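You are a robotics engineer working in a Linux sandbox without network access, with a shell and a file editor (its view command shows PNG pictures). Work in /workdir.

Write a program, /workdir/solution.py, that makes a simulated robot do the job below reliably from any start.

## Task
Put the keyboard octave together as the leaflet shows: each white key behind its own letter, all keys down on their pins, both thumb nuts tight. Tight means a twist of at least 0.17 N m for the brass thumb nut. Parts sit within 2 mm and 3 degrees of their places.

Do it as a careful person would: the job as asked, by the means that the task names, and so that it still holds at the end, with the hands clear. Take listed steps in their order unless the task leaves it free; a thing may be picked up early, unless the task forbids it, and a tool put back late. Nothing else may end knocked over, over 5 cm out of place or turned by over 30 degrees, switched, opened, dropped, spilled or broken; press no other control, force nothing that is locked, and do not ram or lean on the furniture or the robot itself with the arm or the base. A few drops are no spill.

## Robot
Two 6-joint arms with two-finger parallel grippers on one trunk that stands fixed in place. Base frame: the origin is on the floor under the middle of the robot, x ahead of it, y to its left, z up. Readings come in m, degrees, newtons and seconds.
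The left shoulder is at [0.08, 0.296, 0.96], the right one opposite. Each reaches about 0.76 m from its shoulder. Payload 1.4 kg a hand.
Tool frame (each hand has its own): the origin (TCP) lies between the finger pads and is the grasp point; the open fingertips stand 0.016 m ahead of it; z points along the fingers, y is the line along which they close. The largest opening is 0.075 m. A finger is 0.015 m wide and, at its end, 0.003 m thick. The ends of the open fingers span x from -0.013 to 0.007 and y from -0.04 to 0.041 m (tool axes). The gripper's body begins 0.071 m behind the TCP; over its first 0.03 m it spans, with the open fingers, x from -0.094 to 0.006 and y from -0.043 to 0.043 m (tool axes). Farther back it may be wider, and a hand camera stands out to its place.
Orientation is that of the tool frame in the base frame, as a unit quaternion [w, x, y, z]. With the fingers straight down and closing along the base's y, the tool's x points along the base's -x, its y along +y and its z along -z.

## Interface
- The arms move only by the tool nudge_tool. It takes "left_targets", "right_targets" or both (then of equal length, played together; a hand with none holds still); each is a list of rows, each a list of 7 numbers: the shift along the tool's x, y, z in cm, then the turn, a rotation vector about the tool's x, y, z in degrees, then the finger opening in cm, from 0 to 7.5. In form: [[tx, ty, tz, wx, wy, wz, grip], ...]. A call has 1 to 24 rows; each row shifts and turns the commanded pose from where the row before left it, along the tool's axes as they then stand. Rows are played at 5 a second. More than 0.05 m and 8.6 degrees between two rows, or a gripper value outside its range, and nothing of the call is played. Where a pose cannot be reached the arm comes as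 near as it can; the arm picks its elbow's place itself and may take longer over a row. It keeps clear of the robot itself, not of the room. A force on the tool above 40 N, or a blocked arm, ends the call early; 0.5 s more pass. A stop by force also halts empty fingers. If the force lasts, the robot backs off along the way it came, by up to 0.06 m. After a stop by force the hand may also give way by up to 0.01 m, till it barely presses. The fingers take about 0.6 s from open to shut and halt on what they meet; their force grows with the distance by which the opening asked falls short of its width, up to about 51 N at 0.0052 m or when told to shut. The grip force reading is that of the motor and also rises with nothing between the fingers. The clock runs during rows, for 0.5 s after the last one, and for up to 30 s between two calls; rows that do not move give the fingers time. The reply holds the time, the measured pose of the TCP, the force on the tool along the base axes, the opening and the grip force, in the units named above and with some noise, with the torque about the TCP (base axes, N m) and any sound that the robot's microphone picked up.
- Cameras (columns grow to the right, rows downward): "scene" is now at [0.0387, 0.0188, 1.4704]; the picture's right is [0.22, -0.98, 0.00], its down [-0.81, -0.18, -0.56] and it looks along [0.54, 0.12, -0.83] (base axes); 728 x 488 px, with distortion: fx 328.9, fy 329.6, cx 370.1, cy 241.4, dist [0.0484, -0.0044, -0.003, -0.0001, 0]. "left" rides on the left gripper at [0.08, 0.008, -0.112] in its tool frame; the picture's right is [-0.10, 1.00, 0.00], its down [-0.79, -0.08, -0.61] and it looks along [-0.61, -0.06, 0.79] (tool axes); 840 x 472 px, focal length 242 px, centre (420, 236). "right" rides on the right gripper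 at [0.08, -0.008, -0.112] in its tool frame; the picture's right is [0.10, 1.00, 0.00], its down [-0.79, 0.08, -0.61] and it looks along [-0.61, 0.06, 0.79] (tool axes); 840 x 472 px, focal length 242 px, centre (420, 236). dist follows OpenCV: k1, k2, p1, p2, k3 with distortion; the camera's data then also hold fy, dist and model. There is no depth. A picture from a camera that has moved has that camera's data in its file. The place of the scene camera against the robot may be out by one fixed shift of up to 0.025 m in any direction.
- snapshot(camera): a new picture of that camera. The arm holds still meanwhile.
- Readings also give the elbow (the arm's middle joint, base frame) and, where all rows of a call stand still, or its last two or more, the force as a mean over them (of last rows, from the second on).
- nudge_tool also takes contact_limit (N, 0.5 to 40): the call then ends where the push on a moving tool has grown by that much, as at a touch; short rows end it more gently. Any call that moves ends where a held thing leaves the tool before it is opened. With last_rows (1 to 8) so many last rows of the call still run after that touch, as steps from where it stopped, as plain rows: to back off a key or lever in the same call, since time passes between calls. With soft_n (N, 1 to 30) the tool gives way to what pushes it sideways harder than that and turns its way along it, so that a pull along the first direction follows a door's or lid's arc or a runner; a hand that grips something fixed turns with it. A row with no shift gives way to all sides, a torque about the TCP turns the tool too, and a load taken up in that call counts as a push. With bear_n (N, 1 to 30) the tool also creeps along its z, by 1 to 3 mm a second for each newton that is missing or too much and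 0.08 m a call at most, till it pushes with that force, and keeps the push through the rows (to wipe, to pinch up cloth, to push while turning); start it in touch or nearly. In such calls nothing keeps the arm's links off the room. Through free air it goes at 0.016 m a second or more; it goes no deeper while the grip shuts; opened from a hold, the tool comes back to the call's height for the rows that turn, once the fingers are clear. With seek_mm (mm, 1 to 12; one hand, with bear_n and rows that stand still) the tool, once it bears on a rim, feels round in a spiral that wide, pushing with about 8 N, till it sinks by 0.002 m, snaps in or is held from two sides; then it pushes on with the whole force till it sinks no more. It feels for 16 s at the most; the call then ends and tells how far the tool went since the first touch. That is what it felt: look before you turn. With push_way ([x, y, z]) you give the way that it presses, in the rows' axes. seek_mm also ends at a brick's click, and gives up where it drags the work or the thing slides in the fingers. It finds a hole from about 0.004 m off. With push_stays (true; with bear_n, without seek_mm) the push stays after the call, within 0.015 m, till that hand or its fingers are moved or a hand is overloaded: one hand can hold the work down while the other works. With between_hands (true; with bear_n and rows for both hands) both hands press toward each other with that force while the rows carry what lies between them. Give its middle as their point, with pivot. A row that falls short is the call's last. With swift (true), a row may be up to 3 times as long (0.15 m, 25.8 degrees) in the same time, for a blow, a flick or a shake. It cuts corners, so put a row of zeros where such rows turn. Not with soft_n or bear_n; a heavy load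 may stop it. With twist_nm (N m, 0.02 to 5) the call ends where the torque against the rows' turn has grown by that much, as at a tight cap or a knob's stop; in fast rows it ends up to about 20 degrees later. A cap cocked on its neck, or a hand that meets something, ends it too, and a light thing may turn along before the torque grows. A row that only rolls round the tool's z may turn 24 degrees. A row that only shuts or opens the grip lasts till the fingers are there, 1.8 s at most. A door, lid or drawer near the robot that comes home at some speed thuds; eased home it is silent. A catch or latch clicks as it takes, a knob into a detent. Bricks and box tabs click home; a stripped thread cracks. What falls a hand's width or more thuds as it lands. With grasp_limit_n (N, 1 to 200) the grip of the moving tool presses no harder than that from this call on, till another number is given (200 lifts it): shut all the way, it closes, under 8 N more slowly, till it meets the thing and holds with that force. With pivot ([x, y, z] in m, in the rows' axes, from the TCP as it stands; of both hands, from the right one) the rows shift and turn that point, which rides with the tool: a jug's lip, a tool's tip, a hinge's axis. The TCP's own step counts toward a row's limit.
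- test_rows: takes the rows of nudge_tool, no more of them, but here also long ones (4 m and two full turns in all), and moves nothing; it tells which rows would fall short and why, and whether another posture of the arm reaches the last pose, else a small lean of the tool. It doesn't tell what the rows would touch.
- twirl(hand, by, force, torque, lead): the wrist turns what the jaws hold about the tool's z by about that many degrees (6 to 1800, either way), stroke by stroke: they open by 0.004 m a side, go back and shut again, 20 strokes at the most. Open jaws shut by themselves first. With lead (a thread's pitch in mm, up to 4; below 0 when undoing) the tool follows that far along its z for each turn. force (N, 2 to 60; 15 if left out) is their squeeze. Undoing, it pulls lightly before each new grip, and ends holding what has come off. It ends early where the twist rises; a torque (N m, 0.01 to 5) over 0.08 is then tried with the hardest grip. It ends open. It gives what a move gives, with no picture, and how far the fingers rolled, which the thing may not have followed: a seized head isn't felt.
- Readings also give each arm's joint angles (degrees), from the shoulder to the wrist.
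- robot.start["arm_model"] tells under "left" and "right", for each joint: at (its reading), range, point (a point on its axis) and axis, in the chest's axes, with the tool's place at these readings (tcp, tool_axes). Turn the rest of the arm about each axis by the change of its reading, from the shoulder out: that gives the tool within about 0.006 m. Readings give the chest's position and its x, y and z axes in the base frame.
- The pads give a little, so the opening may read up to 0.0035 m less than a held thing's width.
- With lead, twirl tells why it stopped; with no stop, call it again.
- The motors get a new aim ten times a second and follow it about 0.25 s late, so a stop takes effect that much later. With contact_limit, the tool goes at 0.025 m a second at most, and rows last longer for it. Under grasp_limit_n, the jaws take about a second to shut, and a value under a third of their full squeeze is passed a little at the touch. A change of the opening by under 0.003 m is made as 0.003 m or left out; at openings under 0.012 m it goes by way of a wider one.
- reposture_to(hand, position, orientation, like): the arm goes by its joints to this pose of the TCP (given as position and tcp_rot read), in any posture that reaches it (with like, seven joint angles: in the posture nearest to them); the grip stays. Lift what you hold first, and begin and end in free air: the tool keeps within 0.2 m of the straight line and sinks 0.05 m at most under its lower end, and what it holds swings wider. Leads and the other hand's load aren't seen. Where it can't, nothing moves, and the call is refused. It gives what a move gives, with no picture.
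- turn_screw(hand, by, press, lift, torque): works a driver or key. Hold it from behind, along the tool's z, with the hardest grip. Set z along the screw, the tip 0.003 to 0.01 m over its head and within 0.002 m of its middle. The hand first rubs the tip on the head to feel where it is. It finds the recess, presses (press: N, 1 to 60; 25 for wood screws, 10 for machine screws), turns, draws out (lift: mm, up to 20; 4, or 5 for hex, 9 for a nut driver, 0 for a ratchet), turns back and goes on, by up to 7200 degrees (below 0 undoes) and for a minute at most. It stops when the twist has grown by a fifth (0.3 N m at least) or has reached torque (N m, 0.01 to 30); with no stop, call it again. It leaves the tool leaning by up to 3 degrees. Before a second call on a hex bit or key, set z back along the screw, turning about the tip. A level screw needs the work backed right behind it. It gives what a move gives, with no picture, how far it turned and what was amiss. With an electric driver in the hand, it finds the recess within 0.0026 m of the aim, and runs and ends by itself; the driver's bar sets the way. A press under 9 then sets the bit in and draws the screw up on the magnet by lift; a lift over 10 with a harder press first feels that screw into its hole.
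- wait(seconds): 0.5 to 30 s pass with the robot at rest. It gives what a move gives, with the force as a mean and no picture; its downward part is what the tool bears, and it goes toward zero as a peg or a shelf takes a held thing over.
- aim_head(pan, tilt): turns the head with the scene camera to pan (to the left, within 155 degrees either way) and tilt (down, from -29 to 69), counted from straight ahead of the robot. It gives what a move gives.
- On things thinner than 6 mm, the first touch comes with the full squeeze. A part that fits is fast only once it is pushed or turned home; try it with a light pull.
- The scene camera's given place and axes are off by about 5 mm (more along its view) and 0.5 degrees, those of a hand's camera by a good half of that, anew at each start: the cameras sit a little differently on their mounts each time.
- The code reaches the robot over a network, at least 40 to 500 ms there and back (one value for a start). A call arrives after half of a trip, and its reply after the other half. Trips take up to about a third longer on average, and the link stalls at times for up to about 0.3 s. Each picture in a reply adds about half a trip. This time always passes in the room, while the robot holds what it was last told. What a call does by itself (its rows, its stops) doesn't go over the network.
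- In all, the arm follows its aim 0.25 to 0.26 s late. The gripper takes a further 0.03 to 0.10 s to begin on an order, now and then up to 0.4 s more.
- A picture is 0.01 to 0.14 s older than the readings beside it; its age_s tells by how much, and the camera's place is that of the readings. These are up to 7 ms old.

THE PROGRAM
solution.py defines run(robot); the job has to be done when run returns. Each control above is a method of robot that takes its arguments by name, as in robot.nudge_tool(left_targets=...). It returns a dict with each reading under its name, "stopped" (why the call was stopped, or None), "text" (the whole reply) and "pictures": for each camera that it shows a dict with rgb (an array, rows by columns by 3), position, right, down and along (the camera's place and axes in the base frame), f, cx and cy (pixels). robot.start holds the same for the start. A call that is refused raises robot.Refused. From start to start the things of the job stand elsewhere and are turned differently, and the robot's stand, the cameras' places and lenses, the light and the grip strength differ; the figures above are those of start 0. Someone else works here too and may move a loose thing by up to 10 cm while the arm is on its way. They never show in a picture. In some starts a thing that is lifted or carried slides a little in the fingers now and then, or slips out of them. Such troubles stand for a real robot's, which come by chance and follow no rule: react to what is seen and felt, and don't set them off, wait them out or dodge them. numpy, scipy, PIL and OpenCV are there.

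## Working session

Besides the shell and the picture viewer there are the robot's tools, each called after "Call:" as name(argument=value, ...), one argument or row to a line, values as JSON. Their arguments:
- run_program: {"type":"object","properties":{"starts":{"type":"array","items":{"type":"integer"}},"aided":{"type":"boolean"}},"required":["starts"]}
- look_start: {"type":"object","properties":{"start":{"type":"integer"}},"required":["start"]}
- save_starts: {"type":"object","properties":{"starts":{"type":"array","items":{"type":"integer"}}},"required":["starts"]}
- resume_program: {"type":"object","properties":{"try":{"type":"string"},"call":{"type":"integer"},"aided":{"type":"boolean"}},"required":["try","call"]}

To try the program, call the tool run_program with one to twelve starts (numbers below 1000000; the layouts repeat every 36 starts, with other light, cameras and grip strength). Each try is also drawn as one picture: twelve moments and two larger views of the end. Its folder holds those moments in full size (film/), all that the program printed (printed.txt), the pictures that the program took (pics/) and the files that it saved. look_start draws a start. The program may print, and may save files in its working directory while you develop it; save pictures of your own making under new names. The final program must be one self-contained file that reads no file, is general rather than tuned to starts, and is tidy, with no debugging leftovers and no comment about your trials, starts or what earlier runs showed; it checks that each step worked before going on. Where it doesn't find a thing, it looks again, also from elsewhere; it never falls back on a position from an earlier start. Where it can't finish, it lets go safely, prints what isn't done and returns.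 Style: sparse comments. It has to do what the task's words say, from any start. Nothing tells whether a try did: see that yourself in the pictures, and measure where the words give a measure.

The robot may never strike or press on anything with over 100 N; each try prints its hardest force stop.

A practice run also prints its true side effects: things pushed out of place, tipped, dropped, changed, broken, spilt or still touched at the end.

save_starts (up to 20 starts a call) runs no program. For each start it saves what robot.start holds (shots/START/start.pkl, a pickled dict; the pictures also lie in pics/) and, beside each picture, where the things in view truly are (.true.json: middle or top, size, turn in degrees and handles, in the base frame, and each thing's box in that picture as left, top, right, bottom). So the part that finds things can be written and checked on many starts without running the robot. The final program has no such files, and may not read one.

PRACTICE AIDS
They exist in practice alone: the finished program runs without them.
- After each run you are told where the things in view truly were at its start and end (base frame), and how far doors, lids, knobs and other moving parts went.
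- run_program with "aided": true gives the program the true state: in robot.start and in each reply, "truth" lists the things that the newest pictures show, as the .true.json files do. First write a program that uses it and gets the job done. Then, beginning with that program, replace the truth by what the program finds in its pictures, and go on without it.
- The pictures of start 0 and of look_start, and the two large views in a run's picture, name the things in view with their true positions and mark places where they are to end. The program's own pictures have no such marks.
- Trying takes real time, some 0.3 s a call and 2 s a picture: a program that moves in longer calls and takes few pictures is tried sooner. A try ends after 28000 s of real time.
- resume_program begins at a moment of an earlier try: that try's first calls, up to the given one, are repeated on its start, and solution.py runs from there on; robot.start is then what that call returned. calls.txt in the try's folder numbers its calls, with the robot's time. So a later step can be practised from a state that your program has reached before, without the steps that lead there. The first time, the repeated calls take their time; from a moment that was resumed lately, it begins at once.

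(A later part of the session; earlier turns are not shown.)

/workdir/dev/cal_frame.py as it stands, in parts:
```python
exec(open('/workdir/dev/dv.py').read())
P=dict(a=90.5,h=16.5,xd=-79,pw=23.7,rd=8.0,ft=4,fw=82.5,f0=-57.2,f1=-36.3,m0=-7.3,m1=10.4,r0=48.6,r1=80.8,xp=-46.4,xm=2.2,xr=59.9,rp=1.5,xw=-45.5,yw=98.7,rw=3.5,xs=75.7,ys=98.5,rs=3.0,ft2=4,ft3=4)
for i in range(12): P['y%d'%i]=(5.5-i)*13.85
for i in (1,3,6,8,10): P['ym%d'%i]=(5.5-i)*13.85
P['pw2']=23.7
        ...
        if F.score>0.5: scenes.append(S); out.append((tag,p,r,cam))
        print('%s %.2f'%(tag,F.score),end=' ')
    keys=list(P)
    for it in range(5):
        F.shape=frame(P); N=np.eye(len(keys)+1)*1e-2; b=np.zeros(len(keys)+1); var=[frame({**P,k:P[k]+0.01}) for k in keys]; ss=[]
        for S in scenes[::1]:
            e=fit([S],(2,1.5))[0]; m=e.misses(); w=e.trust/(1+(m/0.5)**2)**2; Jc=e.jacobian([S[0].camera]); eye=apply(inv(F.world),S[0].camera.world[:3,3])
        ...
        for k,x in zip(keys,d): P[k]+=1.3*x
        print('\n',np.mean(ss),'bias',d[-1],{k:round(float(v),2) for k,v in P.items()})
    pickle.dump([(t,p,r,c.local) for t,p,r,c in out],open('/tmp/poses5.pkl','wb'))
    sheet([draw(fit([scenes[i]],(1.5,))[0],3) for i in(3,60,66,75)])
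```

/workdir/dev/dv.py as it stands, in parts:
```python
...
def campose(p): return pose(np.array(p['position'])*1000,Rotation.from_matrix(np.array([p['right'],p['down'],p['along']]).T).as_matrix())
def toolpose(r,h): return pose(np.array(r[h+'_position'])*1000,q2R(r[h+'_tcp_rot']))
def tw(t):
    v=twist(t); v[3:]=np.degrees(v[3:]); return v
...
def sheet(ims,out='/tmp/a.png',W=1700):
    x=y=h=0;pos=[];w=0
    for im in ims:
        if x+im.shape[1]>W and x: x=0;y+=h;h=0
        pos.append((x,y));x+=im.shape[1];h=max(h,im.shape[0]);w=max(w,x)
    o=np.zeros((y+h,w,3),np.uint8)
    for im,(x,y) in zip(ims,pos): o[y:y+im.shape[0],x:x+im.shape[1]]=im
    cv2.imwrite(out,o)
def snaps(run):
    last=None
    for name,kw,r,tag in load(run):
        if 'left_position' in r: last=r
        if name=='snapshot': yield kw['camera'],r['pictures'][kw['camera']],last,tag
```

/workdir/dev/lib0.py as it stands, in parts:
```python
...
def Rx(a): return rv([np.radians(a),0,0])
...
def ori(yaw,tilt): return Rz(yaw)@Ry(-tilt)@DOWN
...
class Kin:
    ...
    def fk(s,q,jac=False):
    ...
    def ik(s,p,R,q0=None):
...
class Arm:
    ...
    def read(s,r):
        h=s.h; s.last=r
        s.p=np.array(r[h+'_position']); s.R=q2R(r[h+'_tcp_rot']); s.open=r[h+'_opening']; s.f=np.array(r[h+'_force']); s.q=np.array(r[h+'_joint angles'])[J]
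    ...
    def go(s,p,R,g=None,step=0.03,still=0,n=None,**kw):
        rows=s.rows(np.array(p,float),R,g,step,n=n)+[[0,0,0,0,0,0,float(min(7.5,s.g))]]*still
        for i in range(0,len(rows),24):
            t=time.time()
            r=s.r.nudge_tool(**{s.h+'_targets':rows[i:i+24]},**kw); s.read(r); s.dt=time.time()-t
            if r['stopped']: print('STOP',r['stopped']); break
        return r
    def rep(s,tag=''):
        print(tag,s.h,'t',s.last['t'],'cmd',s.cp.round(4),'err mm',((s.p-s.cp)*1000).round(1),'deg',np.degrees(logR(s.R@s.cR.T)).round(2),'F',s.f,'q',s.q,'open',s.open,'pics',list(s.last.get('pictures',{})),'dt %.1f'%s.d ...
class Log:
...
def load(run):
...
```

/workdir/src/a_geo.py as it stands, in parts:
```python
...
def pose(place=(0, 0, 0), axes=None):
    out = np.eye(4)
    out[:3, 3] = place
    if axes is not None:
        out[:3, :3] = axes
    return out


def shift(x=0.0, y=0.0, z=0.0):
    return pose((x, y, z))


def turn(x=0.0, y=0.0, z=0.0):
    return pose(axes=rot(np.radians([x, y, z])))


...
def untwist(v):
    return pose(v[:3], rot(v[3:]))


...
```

View /tmp/a.png

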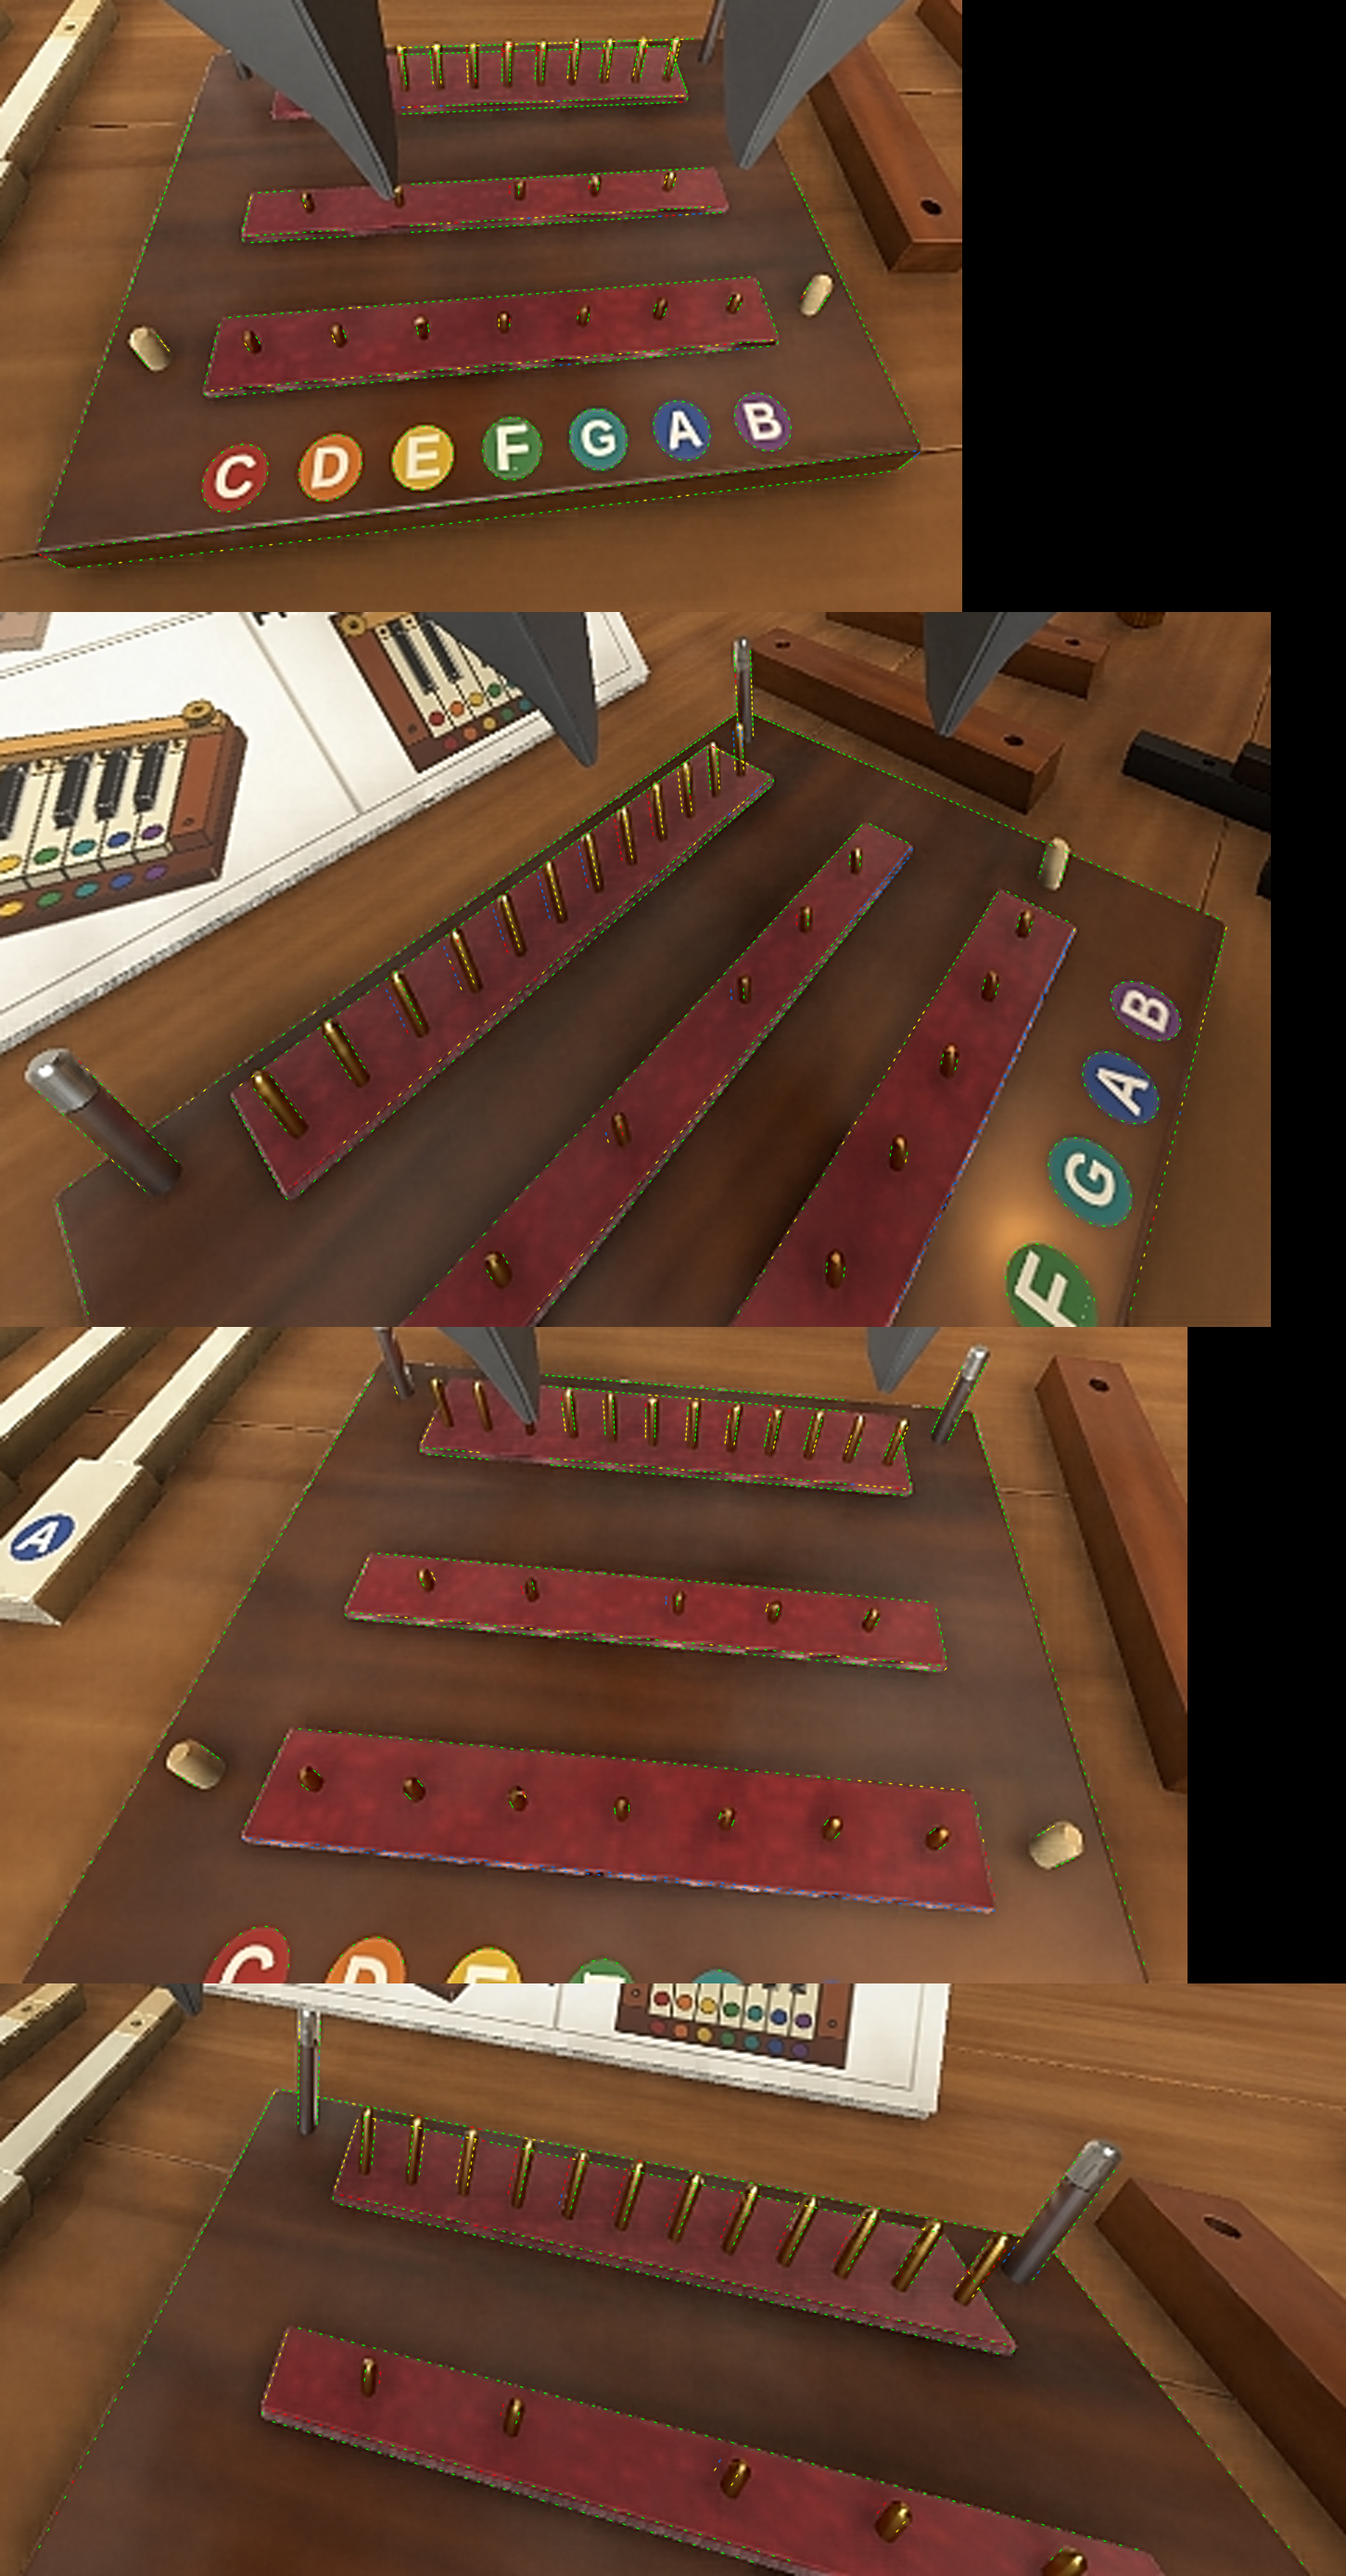

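```bash
cd /workdir; python3 - <<'EOF'
s=open('dev/cal_frame.py').read()
s=s.replace("P=dict(a=90.5,h=16.5,xd=-79,pw=23.7,rd=8.0,ft=4,fw=82.5,f0=-57.2,f1=-36.3,m0=-7.3,m1=10.4,r0=48.6,r1=80.8,xp=-46.4,xm=2.2,xr=59.9,","P=dict(a=90.7,h=17.6,xd=-78.7,pw=23.7,rd=8.0,ft=4,fw=83,f0=-57.3,f1=-35.6,m0=-6.8,m1=10.9,r0=49.8,r1=81.9,xp=-46.6,xm=2.4,xr=60.6,")
s=s.replace("for i in range(12): P['y%d'%i]=(5.5-i)*13.85","for i in range(12): P['y%d'%i]=82.95-14.22*(i+.5) if i<5 else 11.85-13.543*(i-4.5)").replace("P['ym%d'%i]=(5.5-i)*13.85","P['ym%d'%i]=P['y%d'%i]")
s=s.replace("print('%s %.2f'%(tag,F.score),end=' ')","").replace("range(5):","range(12):").replace("print('\\n',np.mean","if it in(8,11): print(np.mean").replace("scenes[::1]","scenes[:60:8]+scenes[60:98]")
open('dev/cal_frame.py','w').write(s)
EOF
python3 dev/cal_frame.py
cat > dev/armerr.py <<'EOF'
exec(open('/workdir/dev/dv.py').read())
from lib0 import Kin,J
from scipy.optimize import least_squares
D=pickle.load(open('/tmp/poses5.pkl','rb')); st=load(5)[0][2]
k=Kin(st['arm_model']['left'],np.array(st['chest position']))
Q=[];G=[];T=[];C=[];TL=[];CR=[]
for tag,p,r,c in D:
    tl=toolpose(r,'left'); q,_=k.ik(tl[:3,3]/1000,tl[:3,:3],np.array(r['left_joint angles'])[J]); Q.append(q); C.append(c); TL.append(tl); CR.append(campose(p))
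    pp,R,Jm=k.fk(q,True)
    com=R@np.array([-0.03,0,-0.12]); g=-(Jm[2]+np.cross(Jm[3:].T,com)[:,2])   # torque of 1 N at the gripper
    G.append(g)
Q=np.array(Q);G=np.array(G); M0=inv(TL[0])@CR[0]
views=np.array([d[0]=='views' for d in D])
def model(x,mode):
    out=[]
    F=shift(x[0],x[1],0)@turn(z=x[2]); M=M0@untwist(np.r_[x[3:6],np.radians(x[6:9])])
    for q,g,c in zip(Q,G,C):
        d=x[9:15].copy()
        if mode>0: d+=x[15:21]*g
        if mode>1: d+=x[21:27]*(q-Q.mean(0))/100
        pp,R=k.fk(q+d); t=pose(pp*1000,R)
        e=inv(t)@(shift(405,125,740)@F@inv(shift(405,125,740))@c@inv(M)); e=tw(e); out.append(e)
    return np.array(out)
for mode in range(3):
    def res(x): 
        e=model(x,mode)*np.r_[1,1,1,3,3,3]*np.where(views,1,0.3)[:,None]; return np.r_[e.ravel(),x[2]*5,x[3:6]/5,x[6:9]*2,x[9:15]/5,x[15:]/30]
    s=least_squares(res,np.zeros(27)); e=model(s.x,mode)
    print(mode,'frame',s.x[:3],'mount',s.x[3:9],'off',s.x[9:15],'comp',s.x[15:21],'gain',s.x[21:],'\n  rms views',e[views].std(0),'jtests',e[~views].std(0))
    if mode==1:
        for i in list(range(0,60,1))[:30]: print(D[i][0],Q[i],e[i])
EOF
python3 dev/armerr.py
```

```text
0.9577224239086743 bias -0.030085065766931925 {'a': 90.65, 'h': 17.68, 'xd': -78.76, 'pw': 23.77, 'rd': 7.91, 'ft': 3.82, 'fw': 83.21, 'f0': -57.05, 'f1': -35.56, 'm0': -6.9, 'm1': 10.94, 'r0': 49.79, 'r1': 81.87, 'xp': -46.56, 'xm': 2.04, 'xr': 59.9, 'rp': 1.68, 'xw': -45.52, 'yw': 98.47, 'rw': 3.09, 'xs': 75.63, 'ys': 98.38, 'rs': 3.02, 'ft2': 3.8, 'ft3': 3.64, 'y0': 76.07, 'y1': 62.09, 'y2': 47.37, 'y3': 32.48, 'y4': 18.72, 'y5': 4.71, 'y6': -8.91, 'y7': -22.43, 'y8': -35.76, 'y9': -49.18, 'y10': -62.7, 'y11': -76.22, 'ym1': 62.03, 'ym3': 33.41, 'ym6': -8.83, 'ym8': -35.81, 'ym10': -62.54, 'pw2': 23.72}
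0.958269597077006 bias -0.039993178424377836 {'a': 90.64, 'h': 17.74, 'xd': -78.76, 'pw': 23.77, 'rd': 7.91, 'ft': 3.81, 'fw': 83.19, 'f0': -57.04, 'f1': -35.56, 'm0': -6.91, 'm1': 10.92, 'r0': 49.78, 'r1': 81.83, 'xp': -46.57, 'xm': 1.84, 'xr': 59.58, 'rp': 1.74, 'xw': -45.52, 'yw': 98.47, 'rw': 3.08, 'xs': 75.58, 'ys': 98.36, 'rs': 3.03, 'ft2': 3.81, 'ft3': 3.65, 'y0': 76.04, 'y1': 62.29, 'y2': 47.38, 'y3': 32.48, 'y4': 18.74, 'y5': 4.77, 'y6': -8.95, 'y7': -22.37, 'y8': -35.74, 'y9': -49.12, 'y10': -62.51, 'y11': -76.09, 'ym1': 62.33, 'ym3': 33.59, 'ym6': -8.9, 'ym8': -35.64, 'ym10': -62.38, 'pw2': 23.73}
0 frame [60.31 -6.95 -0.  ] mount [ 1.9   3.86 -8.4   0.27  0.17  0.06] off [-0.72 -0.43  2.46 -6.43 -2.52  1.44] comp [0. 0. 0. 0. 0. 0.] gain [0. 0. 0. 0. 0. 0.] 
  rms views [1.7  1.21 1.04 0.21 0.25 0.16] jtests [0.41 0.74 0.3  0.09 0.09 0.12]
1 frame [57.13 -6.92 -0.  ] mount [ 1.84  1.21 -5.45  0.36  0.2   0.09] off [-0.6  -3.73  4.4  -6.32 -2.52  1.56] comp [ 0.    5.24 -4.2   8.86  0.24 -0.43] gain [0. 0. 0. 0. 0. 0.] 
  rms views [1.59 1.2  0.81 0.23 0.22 0.16] jtests [0.41 0.85 0.21 0.11 0.13 0.13]
j0 [24.11 35.89 86.09 53.9  91.18 23.15] [-0.08  0.5   0.4  -0.08  0.22 -0.12]
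j0 [25.46 36.01 85.89 54.13 91.54 23.11] [ 0.07 -0.07  0.56 -0.04 -0.01 -0.15]
j0 [26.59 36.01 85.73 54.01 91.47 23.2 ] [ 0.17  0.3   0.63 -0.18  0.02 -0.17]
j0 [26.04 36.04 85.65 53.96 91.5  23.22] [ 1.43 -1.67  0.64 -0.12  0.08  0.17]
j0 [24.98 36.08 85.54 54.06 91.57 23.31] [ 1.27 -1.57  0.8  -0.04  0.03  0.19]
j0 [23.94 36.14 85.53 53.99 91.53 23.31] [ 1.08 -1.41  0.4   0.01  0.05  0.18]
j0 [22.87 36.2  85.4  54.09 91.6  23.38] [ 1.02 -1.17  0.43  0.07 -0.    0.18]
j0 [20.8  36.21 85.43 53.92 91.56 23.37] [ 0.89 -1.01  0.23  0.07 -0.07  0.14]
j0 [22.27 36.24 85.3  54.03 91.62 23.35] [-0.22  1.01  0.37  0.07  0.02 -0.21]
j0 [23.27 36.15 85.45 53.95 91.55 23.43] [-0.1   0.62  0.57 -0.02 -0.13 -0.04]
j1 [23.33 37.14 85.28 54.04 91.66 23.39] [ 0.21  0.61  0.51  0.07 -0.06 -0.12]
j1 [23.4  37.98 85.16 54.16 91.55 23.35] [ 0.07  0.94  0.73 -0.   -0.09 -0.14]
j1 [23.46 39.27 85.04 54.26 91.62 23.32] [-0.13  0.71  0.86  0.06 -0.13 -0.19]
j1 [23.48 39.26 85.02 54.19 91.67 23.34] [-0.05  0.64  0.87  0.07 -0.   -0.17]
j1 [23.46 39.15 85.14 54.03 91.6  23.32] [ 0.02  0.6   0.96 -0.05  0.07 -0.17]
j1 [23.45 38.95 85.16 53.96 91.59 23.3 ] [ 0.02  0.47  0.68 -0.06  0.06 -0.16]
j1 [23.47 37.79 85.18 53.87 91.62 23.3 ] [ 0.06  0.53  0.61 -0.04  0.2  -0.18]
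j1 [23.41 35.21 85.33 53.64 91.53 23.32] [ 0.33  0.17  0.34 -0.13  0.   -0.1 ]
j1 [23.45 35.37 85.07 53.88 91.59 23.37] [ 0.13  0.24  0.2  -0.01 -0.09 -0.08]
j1 [23.45 36.24 85.11 53.84 91.58 23.27] [ 0.15  0.18  0.21 -0.05 -0.09 -0.18]
j2 [23.42 36.15 85.28 53.76 91.59 23.35] [-0.15 -0.12  0.25 -0.03 -0.08 -0.07]
j2 [23.5  36.17 86.17 53.87 91.65 23.33] [-0.28  0.22  0.5   0.01 -0.05 -0.16]
j2 [23.51 36.1  87.78 53.73 91.67 23.24] [-0.47  0.04  0.61 -0.03  0.14 -0.23]
j2 [23.47 36.29 87.29 53.87 91.61 23.32] [ 0.18  0.29  0.67  0.04 -0.03 -0.09]
j2 [23.47 36.42 86.1  53.95 91.66 23.3 ] [ 0.05  0.04  0.35  0.07  0.09 -0.11]
j2 [23.49 36.41 85.19 53.84 91.6  23.31] [ 0.31  0.14  0.22 -0.06 -0.11 -0.12]
j2 [23.55 36.45 84.62 53.91 91.68 23.35] [ 0.15  0.29  0.34  0.03 -0.07 -0.13]
j2 [23.5  36.57 82.23 53.92 91.66 23.39] [ 0.73 -0.09  0.02 -0.04 -0.11 -0.03]
j2 [23.53 36.44 83.26 53.74 91.6  23.32] [ 0.25  0.17  0.11 -0.12 -0.07 -0.13]
j2 [23.47 36.45 84.03 53.84 91.59 23.39] [ 0.12 -0.26  0.33 -0.07 -0.14 -0.01]
2 frame [53.54 -4.93 -0.  ] mount [ 1.81 -1.95 -2.25 -0.02  0.14  0.05] off [-0.69 -2.57  3.18 -5.71 -2.51  1.47] comp [  0.    -0.16   3.9    6.05 -16.74  -1.42] gain [ 1.71  2.98  0.13 -0.2  -2.62  0.24] 
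  rms views [1.45 1.13 0.68 0.24 0.23 0.21] jtests [0.35 0.91 0.23 0.12 0.14 0.12]
```

```bash
cd /workdir; cat > solution.py <<'EOF'
import sys; sys.path.insert(0,'/workdir/dev')
from lib0 import *
np.set_printoptions(suppress=True,linewidth=200,precision=2)
def run(robot):
    robot=Log(robot)
    L=Arm(robot,'left'); R=Arm(robot,'right')
    R.go([0.25,-0.40,0.96],ori(0,0))
    def play(qs):
        rows=[]
        for q in qs: rows+=L.rows(*L.kin.fk(q),n=1)
        r=robot.nudge_tool(left_targets=rows); L.read(r)
        return L.kin.ik(L.p,L.R,L.q)[0]
    rng=np.random.default_rng(1)
    L.go([0.52,0.15,0.86],ori(0,25))
    q0,_=L.kin.ik(L.cp,L.cR,L.q); print(q0)
    D=np.array([1.5,-4,3,3,3,3.])
    for name,prof in [('fast',[1,1,0]),('ramp4',[1,1,.75,.5,.25,0]),('ramp10',[1,1]+list(np.linspace(.9,0,10))),('ease',[1,1,.6,.3,.12,.04,0,0]),
        ('dither',[.7,-.6,.55,-.5,.45,-.4,.35,-.3,.25,-.2,.15,-.1,0]),('dither2',[.6,.6,-.5,-.5,.45,.45,-.4,-.4,.35,.35,-.3,-.3,.25,.25,-.2,-.2,0])]:
        E=[];Pp=[]
        for i in range(10):
            q=q0+rng.uniform(-.3,.3,6); qm=play([q+D*s for s in prof]); E.append(qm-q); Pp.append((L.p-L.cp)*1000)
        print(name,'mean',np.mean(E,0),'std',np.std(E,0),'pos std',np.std(Pp,0))
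    for j in range(6):
        for sg in (1,-1):
            qm=play([q0+D,q0+D,q0,q0]); base=qm.copy(); play([base]); o=[]
            for A in np.r_[np.arange(0.4,1.3,0.1),np.arange(1.3,3.0,0.15)]*(0.6,1.3,1,1,1,1)[j]:
                d=np.zeros(6); d[j]=sg*A; qn=play([base+d,base]); o.append('%.2f:%.2f'%(A,sg*(qn[j]-qm[j]))); 
                base[j]=qn[j]; qm=qn
            print('pulse',j,sg,' '.join(o))
EOF
```

```text
(no output)
```

Call:
run_program(
  starts=[5],
)

```text
start 5: the program crashed; ended at 249 s after 155 calls; force stops 0; side effects: none; picture: runs/006_start5/film.png
truly, at the start (base frame, m): red dot key middle [0.336, 0.336, 0.748], turned -90.0 degrees; orange dot key middle [0.522, 0.404, 0.748], turned -94.0 degrees; yellow dot key middle [0.323, 0.448, 0.748], turned -84.0 degrees; green dot key middle [0.323, 0.294, 0.748], turned -91.0 degrees; teal dot key middle [0.514, 0.349, 0.748], turned -94.0 degrees; blue dot key middle [0.518, 0.303, 0.748], turned -91.0 degrees; purple dot key middle [0.309, 0.396, 0.748], turned -91.0 degrees; black key middle [0.301, -0.04, 0.754], turned -91.0 degrees; black key middle [0.352, -0.076, 0.754], turned -94.0 degrees; black key middle [0.289, -0.133, 0.754], turned -79.0 degrees; black key middle [0.294, -0.173, 0.754], turned -89.0 degrees; black key middle [0.314, -0.253, 0.754], turned -67.0 degrees; cheek block middle [0.499, -0.044, 0.751], turned -94.0 degrees; cheek block middle [0.506, -0.134, 0.751], turned -89.0 degrees; stop rail middle [0.241, 0.147, 0.746], turned 80.0 degrees; brass thumb nut middle [0.432, -0.221, 0.747], turned -104.0 degrees
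truly, at the end (base frame, m): red dot key middle [0.336, 0.336, 0.748], turned -90.0 degrees; orange dot key middle [0.522, 0.404, 0.748], turned -94.0 degrees; yellow dot key middle [0.323, 0.448, 0.748], turned -84.0 degrees; green dot key middle [0.323, 0.294, 0.748], turned -91.0 degrees; teal dot key middle [0.514, 0.349, 0.748], turned -94.0 degrees; blue dot key middle [0.518, 0.303, 0.748], turned -91.0 degrees; purple dot key middle [0.309, 0.396, 0.748], turned -91.0 degrees; black key middle [0.301, -0.04, 0.754], turned -91.0 degrees; black key middle [0.352, -0.076, 0.754], turned -94.0 degrees; black key middle [0.289, -0.133, 0.754], turned -79.0 degrees; black key middle [0.294, -0.173, 0.754], turned -89.0 degrees; black key middle [0.314, -0.253, 0.754], turned -67.0 degrees; cheek block middle [0.499, -0.044, 0.751], turned -94.0 degrees; cheek block middle [0.506, -0.134, 0.751], turned -89.0 degrees; stop rail middle [0.241, 0.147, 0.746], turned 80.0 degrees; brass thumb nut middle [0.432, -0.221, 0.747], turned -104.0 degrees
[19.25 38.16 81.9  36.18 98.01 17.56]
fast mean [ 0.45 -1.41  1.35  1.15  0.83  0.84] std [0.17 0.26 0.36 0.19 0.16 0.17] pos std [1.37 0.88 0.85]
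ramp4 mean [ 0.39 -1.23  1.08  1.26  0.81  0.82] std [0.11 0.22 0.31 0.23 0.1  0.08] pos std [0.53 0.78 0.57]
ramp10 mean [ 0.44 -1.28  1.25  1.03  0.76  0.62] std [0.08 0.12 0.2  0.25 0.14 0.08] pos std [0.95 0.39 0.81]
ease mean [ 0.42 -1.32  1.43  0.79  0.65  0.61] std [0.07 0.19 0.27 0.23 0.11 0.11] pos std [0.42 0.52 0.5 ]
dither mean [ 0.05 -0.95  1.2  -0.18  0.16  0.15] std [0.1  0.11 0.19 0.15 0.12 0.07] pos std [1.07 0.79 1.17]
dither2 mean [ 0.12 -0.48  1.14 -0.34 -0.09  0.14] std [0.08 0.12 0.22 0.19 0.09 0.1 ] pos std [0.72 0.71 0.86]
pulse 0 1 0.24:0.10 0.30:0.11 0.36:0.06 0.42:0.00 0.48:0.03 0.54:0.06 0.60:0.08 0.66:0.08 0.72:0.18 0.78:0.14 0.87:0.19 0.96:0.18 1.05:0.22 1.14:0.29 1.23:0.44 1.32:0.38 1.41:0.30 1.50:0.48 1.59:0.54 1.68:0.48 1.77:0.35
pulse 0 -1 0.24:-0.12 0.30:-0.09 0.36:-0.07 0.42:0.01 0.48:0.00 0.54:0.08 0.60:-0.01 0.66:-0.01 0.72:-0.06 0.78:0.01 0.87:0.01 0.96:-0.03 1.05:0.01 1.14:-0.00 1.23:0.06 1.32:-0.07 1.41:0.10 1.50:-0.03 1.59:0.21 1.68:0.10 1.77:0.19
pulse 1 1 0.52:-0.08 0.65:-0.06 0.78:-0.01 0.91:0.08 1.04:-0.02 1.17:-0.00 1.30:0.01 1.43:-0.16 1.56:0.02 1.69:0.08 1.89:-0.07 2.08:0.07 2.27:-0.01 2.47:0.04 2.67:-0.03 2.86:0.02 3.05:0.01 3.25:-0.02 3.44:-0.01 3.64:0.12 3.83:0.40
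pulse 1 -1 0.52:0.15 0.65:0.05 0.78:-0.07 0.91:-0.00 1.04:0.02 1.17:0.02 1.30:0.24 1.43:-0.00 1.56:0.02 1.69:0.05 1.89:0.13 2.08:0.43 2.27:0.57 2.47:0.70 2.67:0.98 2.86:0.84 3.05:0.76 3.25:0.84 3.44:1.28 3.64:1.27 3.83:1.52
Traceback (most recent call last):
  File "solution.py", line 25, in run
    qm=play([q0+D,q0+D,q0,q0]); base=qm.copy(); play([base]); o=[]
  File "solution.py", line 11, in play
    r=robot.nudge_tool(left_targets=rows); L.read(r)
  File "/workdir/dev/lib0.py", line 76, in call
    r=fn(**kw); s.put(name,kw,r); return r
Refused: row 1 steps farther than a row can; nothing moved
```

```bash
cd /workdir; cat > solution.py <<'EOF'
import sys; sys.path.insert(0,'/workdir/dev')
from lib0 import *
np.set_printoptions(suppress=True,linewidth=200,precision=3)
def run(robot):
    robot=Log(robot)
    L=Arm(robot,'left'); R=Arm(robot,'right')
    off=np.array([-0.7,-2.6,3.2,-5.7,-2.5,1.5])
    def shot(a,tag): robot.tag=tag; return robot.snapshot(camera=a.h)
    def goL(p,o,g=None,it=0,step=0.03):
        q,e=L.kin.ik(np.array(p),o,L.q+off)
        if e>1e-3: print('unreachable',p)
        q=q-off; qc=q.copy()
        L.go(*L.kin.fk(qc),g,step=step)
        for i in range(it):
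            qc+=0.8*(q-L.kin.ik(L.p,L.R,L.q)[0]); L.go(*L.kin.fk(qc),step=0.005)
    def goR(p,o,g=None):
        q,e=R.kin.ik(np.array(p),o,R.q)
        if e>1e-3: print('R unreachable',p)
        R.go(p,o,g)
    goR([0.25,-0.40,0.96],ori(0,0))
    rng=np.random.default_rng(0)
    for c in ([0.52,0.35],[0.34,0.37],[0.28,0.15]):
        for i in range(12):
            p=np.array([c[0]+rng.uniform(0,0.06),c[1]+rng.uniform(-.07,.07),rng.uniform(0.83,0.87)]); o=ori(rng.uniform(-70,70),rng.uniform(-10,30))
            q,e=L.kin.ik(p,o,L.q)
            if e>1e-4 or q[2]<20: continue
            goL(p,o); shot(L,'parts')
    goL([0.35,0.3,0.95],ori(0,0))
    for c in ([0.44,0.0],[0.50,-0.10],[0.33,-0.12],[0.44,-0.2]):
        for i in range(14):
            p=np.array([c[0]+rng.uniform(0,0.06),c[1]+rng.uniform(-.06,.06),rng.uniform(0.85,0.89)]); o=ori(rng.uniform(-50,80),rng.uniform(-10,30))
            q,e=R.kin.ik(p,o,R.q)
            if e>1e-4 or q[2]<20: continue
            goR(p,o); shot(R,'parts')
    goR([0.36,-0.12,0.95],ori(60,30))
    goL([0.42,0.04,0.92],ori(0,0),2.0); shot(R,'fingers'); shot(L,'fingers')
    goL([0.42,0.04,0.92],ori(30,0),2.0); shot(R,'fingers')
    goL([0.42,0.04,0.92],ori(-50,0),2.0); shot(R,'fingers')
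    for name,c,yaw,tilt,z,g in [('A',[0.518,0.304],-1,10,0.764,3.0),('black',[0.29,-0.04],-1,0,0.772,3.5),('cheek',[0.499,-0.044],-4,30,0.765,4.5)]:
        goR([0.25,-0.35,0.96],ori(0,0))
        o=ori(yaw,tilt)
        goL([*c,0.90],o,g); goL([*c,z+0.03],o,it=2); shot(L,name); goL([*c,z],o,it=2,step=0.008); shot(L,name)
        r=L.go(L.cp,L.cR,0,still=6,grasp_limit_n=25); print(name,r['left_opening'],r['left_grip_force']); shot(L,name)
        goL([*c,0.90],o,step=0.015); shot(L,name)
        goL([0.45,0.02,0.95],o); goL([0.45,0.02,0.95],Rx(-65)@o)
        goR([0.36,-0.10,0.93],ori(30,40)); shot(R,name)
        goR([0.47,-0.075,0.955],ori(20,50)); shot(R,name)
        goR([0.55,-0.075,0.955],ori(20,50)); shot(R,name); shot(L,name)
        goR([0.25,-0.35,0.96],ori(0,0))
        goL([0.45,0.02,0.95],o); goL([*c,0.90],o); goL([*c,z+0.03],o,it=2); goL([*c,z+0.001],o,it=2,step=0.008)
        L.go(L.cp,L.cR,g,still=5); goL([*c,0.90],o,step=0.015)
    goL([0.44,0.27,0.90],ori(0,10),0); goL([0.44,0.26,0.768],ori(0,10),it=2,step=0.01); shot(L,'push')
    for y in np.arange(0.25,0.185,-0.01): goL([0.44,y,0.768],ori(0,10),step=0.004); L.rep('push'); 
    shot(L,'push'); goL([0.44,0.25,0.768],ori(0,10)); goL([0.44,0.25,0.9],ori(0,10)); shot(L,'push')
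EOF
```

```text
(no output)
```

Call:
run_program(
  starts=[5],
)

```text
start 5: the program ran to its end; ended at 357 s after 290 calls; force stops 0; side effects: none; picture: runs/007_start5/film.png
truly, at the start (base frame, m): red dot key middle [0.336, 0.336, 0.748], turned -90.0 degrees; orange dot key middle [0.522, 0.404, 0.748], turned -94.0 degrees; yellow dot key middle [0.323, 0.448, 0.748], turned -84.0 degrees; green dot key middle [0.323, 0.294, 0.748], turned -91.0 degrees; teal dot key middle [0.514, 0.349, 0.748], turned -94.0 degrees; blue dot key middle [0.518, 0.303, 0.748], turned -91.0 degrees; purple dot key middle [0.309, 0.396, 0.748], turned -91.0 degrees; black key middle [0.301, -0.04, 0.754], turned -91.0 degrees; black key middle [0.352, -0.076, 0.754], turned -94.0 degrees; black key middle [0.289, -0.133, 0.754], turned -79.0 degrees; black key middle [0.294, -0.173, 0.754], turned -89.0 degrees; black key middle [0.314, -0.253, 0.754], turned -67.0 degrees; cheek block middle [0.499, -0.044, 0.751], turned -94.0 degrees; cheek block middle [0.506, -0.134, 0.751], turned -89.0 degrees; stop rail middle [0.241, 0.147, 0.746], turned 80.0 degrees; brass thumb nut middle [0.432, -0.221, 0.747], turned -104.0 degrees
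truly, at the end (base frame, m): red dot key middle [0.336, 0.336, 0.748], turned -90.0 degrees; orange dot key middle [0.522, 0.404, 0.748], turned -94.0 degrees; yellow dot key middle [0.323, 0.448, 0.748], turned -84.0 degrees; green dot key middle [0.323, 0.294, 0.748], turned -91.0 degrees; teal dot key middle [0.514, 0.349, 0.748], turned -94.0 degrees; blue dot key middle [0.515, 0.289, 0.748], turned -89.0 degrees; purple dot key middle [0.309, 0.396, 0.748], turned -91.0 degrees; black key middle [0.301, -0.037, 0.754], turned -91.0 degrees; black key middle [0.352, -0.076, 0.754], turned -94.0 degrees; black key middle [0.289, -0.133, 0.754], turned -79.0 degrees; black key middle [0.294, -0.173, 0.754], turned -89.0 degrees; black key middle [0.314, -0.253, 0.754], turned -67.0 degrees; cheek block middle [0.505, -0.043, 0.751], turned -95.0 degrees; cheek block middle [0.506, -0.134, 0.751], turned -89.0 degrees; stop rail middle [0.241, 0.147, 0.746], turned 80.0 degrees; brass thumb nut middle [0.432, -0.221, 0.747], turned -104.0 degrees
unreachable [0.42, 0.04, 0.92]
A 0.0 2.2
unreachable [0.45, 0.02, 0.95]
unreachable [0.45, 0.02, 0.95]
black 0.0121 19.5
unreachable [0.45, 0.02, 0.95]
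unreachable [0.45, 0.02, 0.95]
cheek 0.0265 24.3
push left t 347.2 cmd [0.429 0.255 0.764] err mm [-1.9 11.2 -2.8] deg [ 0.05 -0.05  0.2 ] F [ 3.1  0.4 -1.2] q [  6.4  41.  100.8  33.3  93.7   4.2] open 0.0 pics [] dt 0.5
push left t 348.4 cmd [0.43  0.245 0.764] err mm [-3.  11.4 -2.7] deg [-0.18 -0.08  0.08] F [ 2.3  0.2 -0.2] q [  7.7  41.  100.8  33.3  93.7   5.5] open 0.0 pics [] dt 0.5
push left t 349.5 cmd [0.43  0.236 0.764] err mm [-4.  12.  -2.8] deg [-0.41 -0.11  0.08] F [-0.1  1.  -0.7] q [  9.   41.  100.7  33.3  93.7   6.8] open 0.0 pics [] dt 0.6
push left t 350.7 cmd [0.43  0.226 0.763] err mm [-4.9 14.3 -2.4] deg [-0.06 -0.15 -0.  ] F [-2.2  2.8  0.7] q [ 10.3  41.  100.6  33.4  94.2   7.9] open 0.0 pics [] dt 0.6
push left t 351.9 cmd [0.43  0.216 0.763] err mm [-5.3 23.4 -2. ] deg [ 1.42 -0.33  0.19] F [-3.6  5.1 -0.1] q [ 11.1  41.1 100.6  33.5  96.    8.8] open 0.0 pics [] dt 0.7
push left t 353.0 cmd [0.43  0.206 0.763] err mm [-5.8 31.7 -0.7] deg [ 3.15 -0.28  0.29] F [-5.1  6.7 -0.6] q [ 12.1  41.1 100.3  34.2  97.9   9.7] open 0.0 pics [] dt 0.8
push left t 354.2 cmd [0.43  0.197 0.763] err mm [-7.8 37.3  2.4] deg [4.32 0.12 0.37] F [-6.1  9.1  0.7] q [13.2 41.1 99.5 35.7 99.1 10.8] open 0.0 pics [] dt 0.8
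```

```bash
cd /workdir; cat > /tmp/t.py <<'EOF'
exec(open('/workdir/dev/dv.py').read())
S=[(h,p,r,t) for h,p,r,t in snaps(7) if t!='parts']
for i,(h,p,r,t) in enumerate(S): print(i,t,h,p['file'][-14:],r[h+'_position'],end=' | ')
def im(i,box=(130,60,710,420),sc=0.97): 
    x=cv2.imread(S[i][1]['file'])[::-1,::-1][box[1]:box[3],box[0]:box[2]]; return cv2.resize(x,None,fx=sc,fy=sc)
sheet([im(i) for i in (0,4,5,6,14,17,18,24,25,26,28,30)])
EOF
python3 /tmp/t.py
```

```text
0 fingers right /194_right.png [0.3665, -0.1222, 0.9477] | 1 fingers left s/195_left.png [0.4081, 0.0635, 0.919] | 2 fingers right /198_right.png [0.3663, -0.1221, 0.9476] | 3 fingers right /200_right.png [0.366, -0.1221, 0.9476] | 4 A left s/207_left.png [0.505, 0.3082, 0.7861] | 5 A left s/211_left.png [0.5055, 0.3114, 0.7702] | 6 A left s/213_left.png [0.507, 0.305, 0.7701] | 7 A left s/215_left.png [0.4995, 0.3122, 0.8767] | 8 A right /220_right.png [0.3565, -0.1044, 0.9351] | 9 A right /222_right.png [0.4574, -0.0763, 0.9514] | 10 A right /224_right.png [0.5492, -0.0746, 0.9624] | 11 A left s/225_left.png [0.4494, 0.0265, 0.9248] | 12 black left s/244_left.png [0.286, -0.0286, 0.797] | 13 black left s/248_left.png [0.285, -0.0283, 0.766] | 14 black left s/251_left.png [0.2853, -0.0284, 0.766] | 15 black left s/253_left.png [0.2804, -0.0197, 0.8822] | 16 black right /257_right.png [0.3571, -0.1059, 0.9353] | 17 black right /259_right.png [0.4602, -0.0771, 0.9507] | 18 black right /261_right.png [0.5497, -0.0766, 0.9636] | 19 black left s/262_left.png [0.4442, 0.0257, 0.9249] | 20 cheek left s/281_left.png [0.4923, -0.0354, 0.7841] | 21 cheek left s/285_left.png [0.4832, -0.0266, 0.7561] | 22 cheek left s/287_left.png [0.4866, -0.0316, 0.7552] | 23 cheek left s/289_left.png [0.4821, -0.0252, 0.8642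] | 24 cheek right /294_right.png [0.3554, -0.1026, 0.9368] | 25 cheek right /296_right.png [0.4597, -0.0761, 0.9536] | 26 cheek right /298_right.png [0.5489, -0.0737, 0.9637] | 27 cheek left s/299_left.png [0.4523, 0.0262, 0.9322] | 28 push left s/317_left.png [0.4278, 0.2661, 0.7612] | 29 push left s/325_left.png [0.422, 0.234, 0.7657] | 30 push left s/328_left.png [0.428, 0.2663, 0.8859] | 
```

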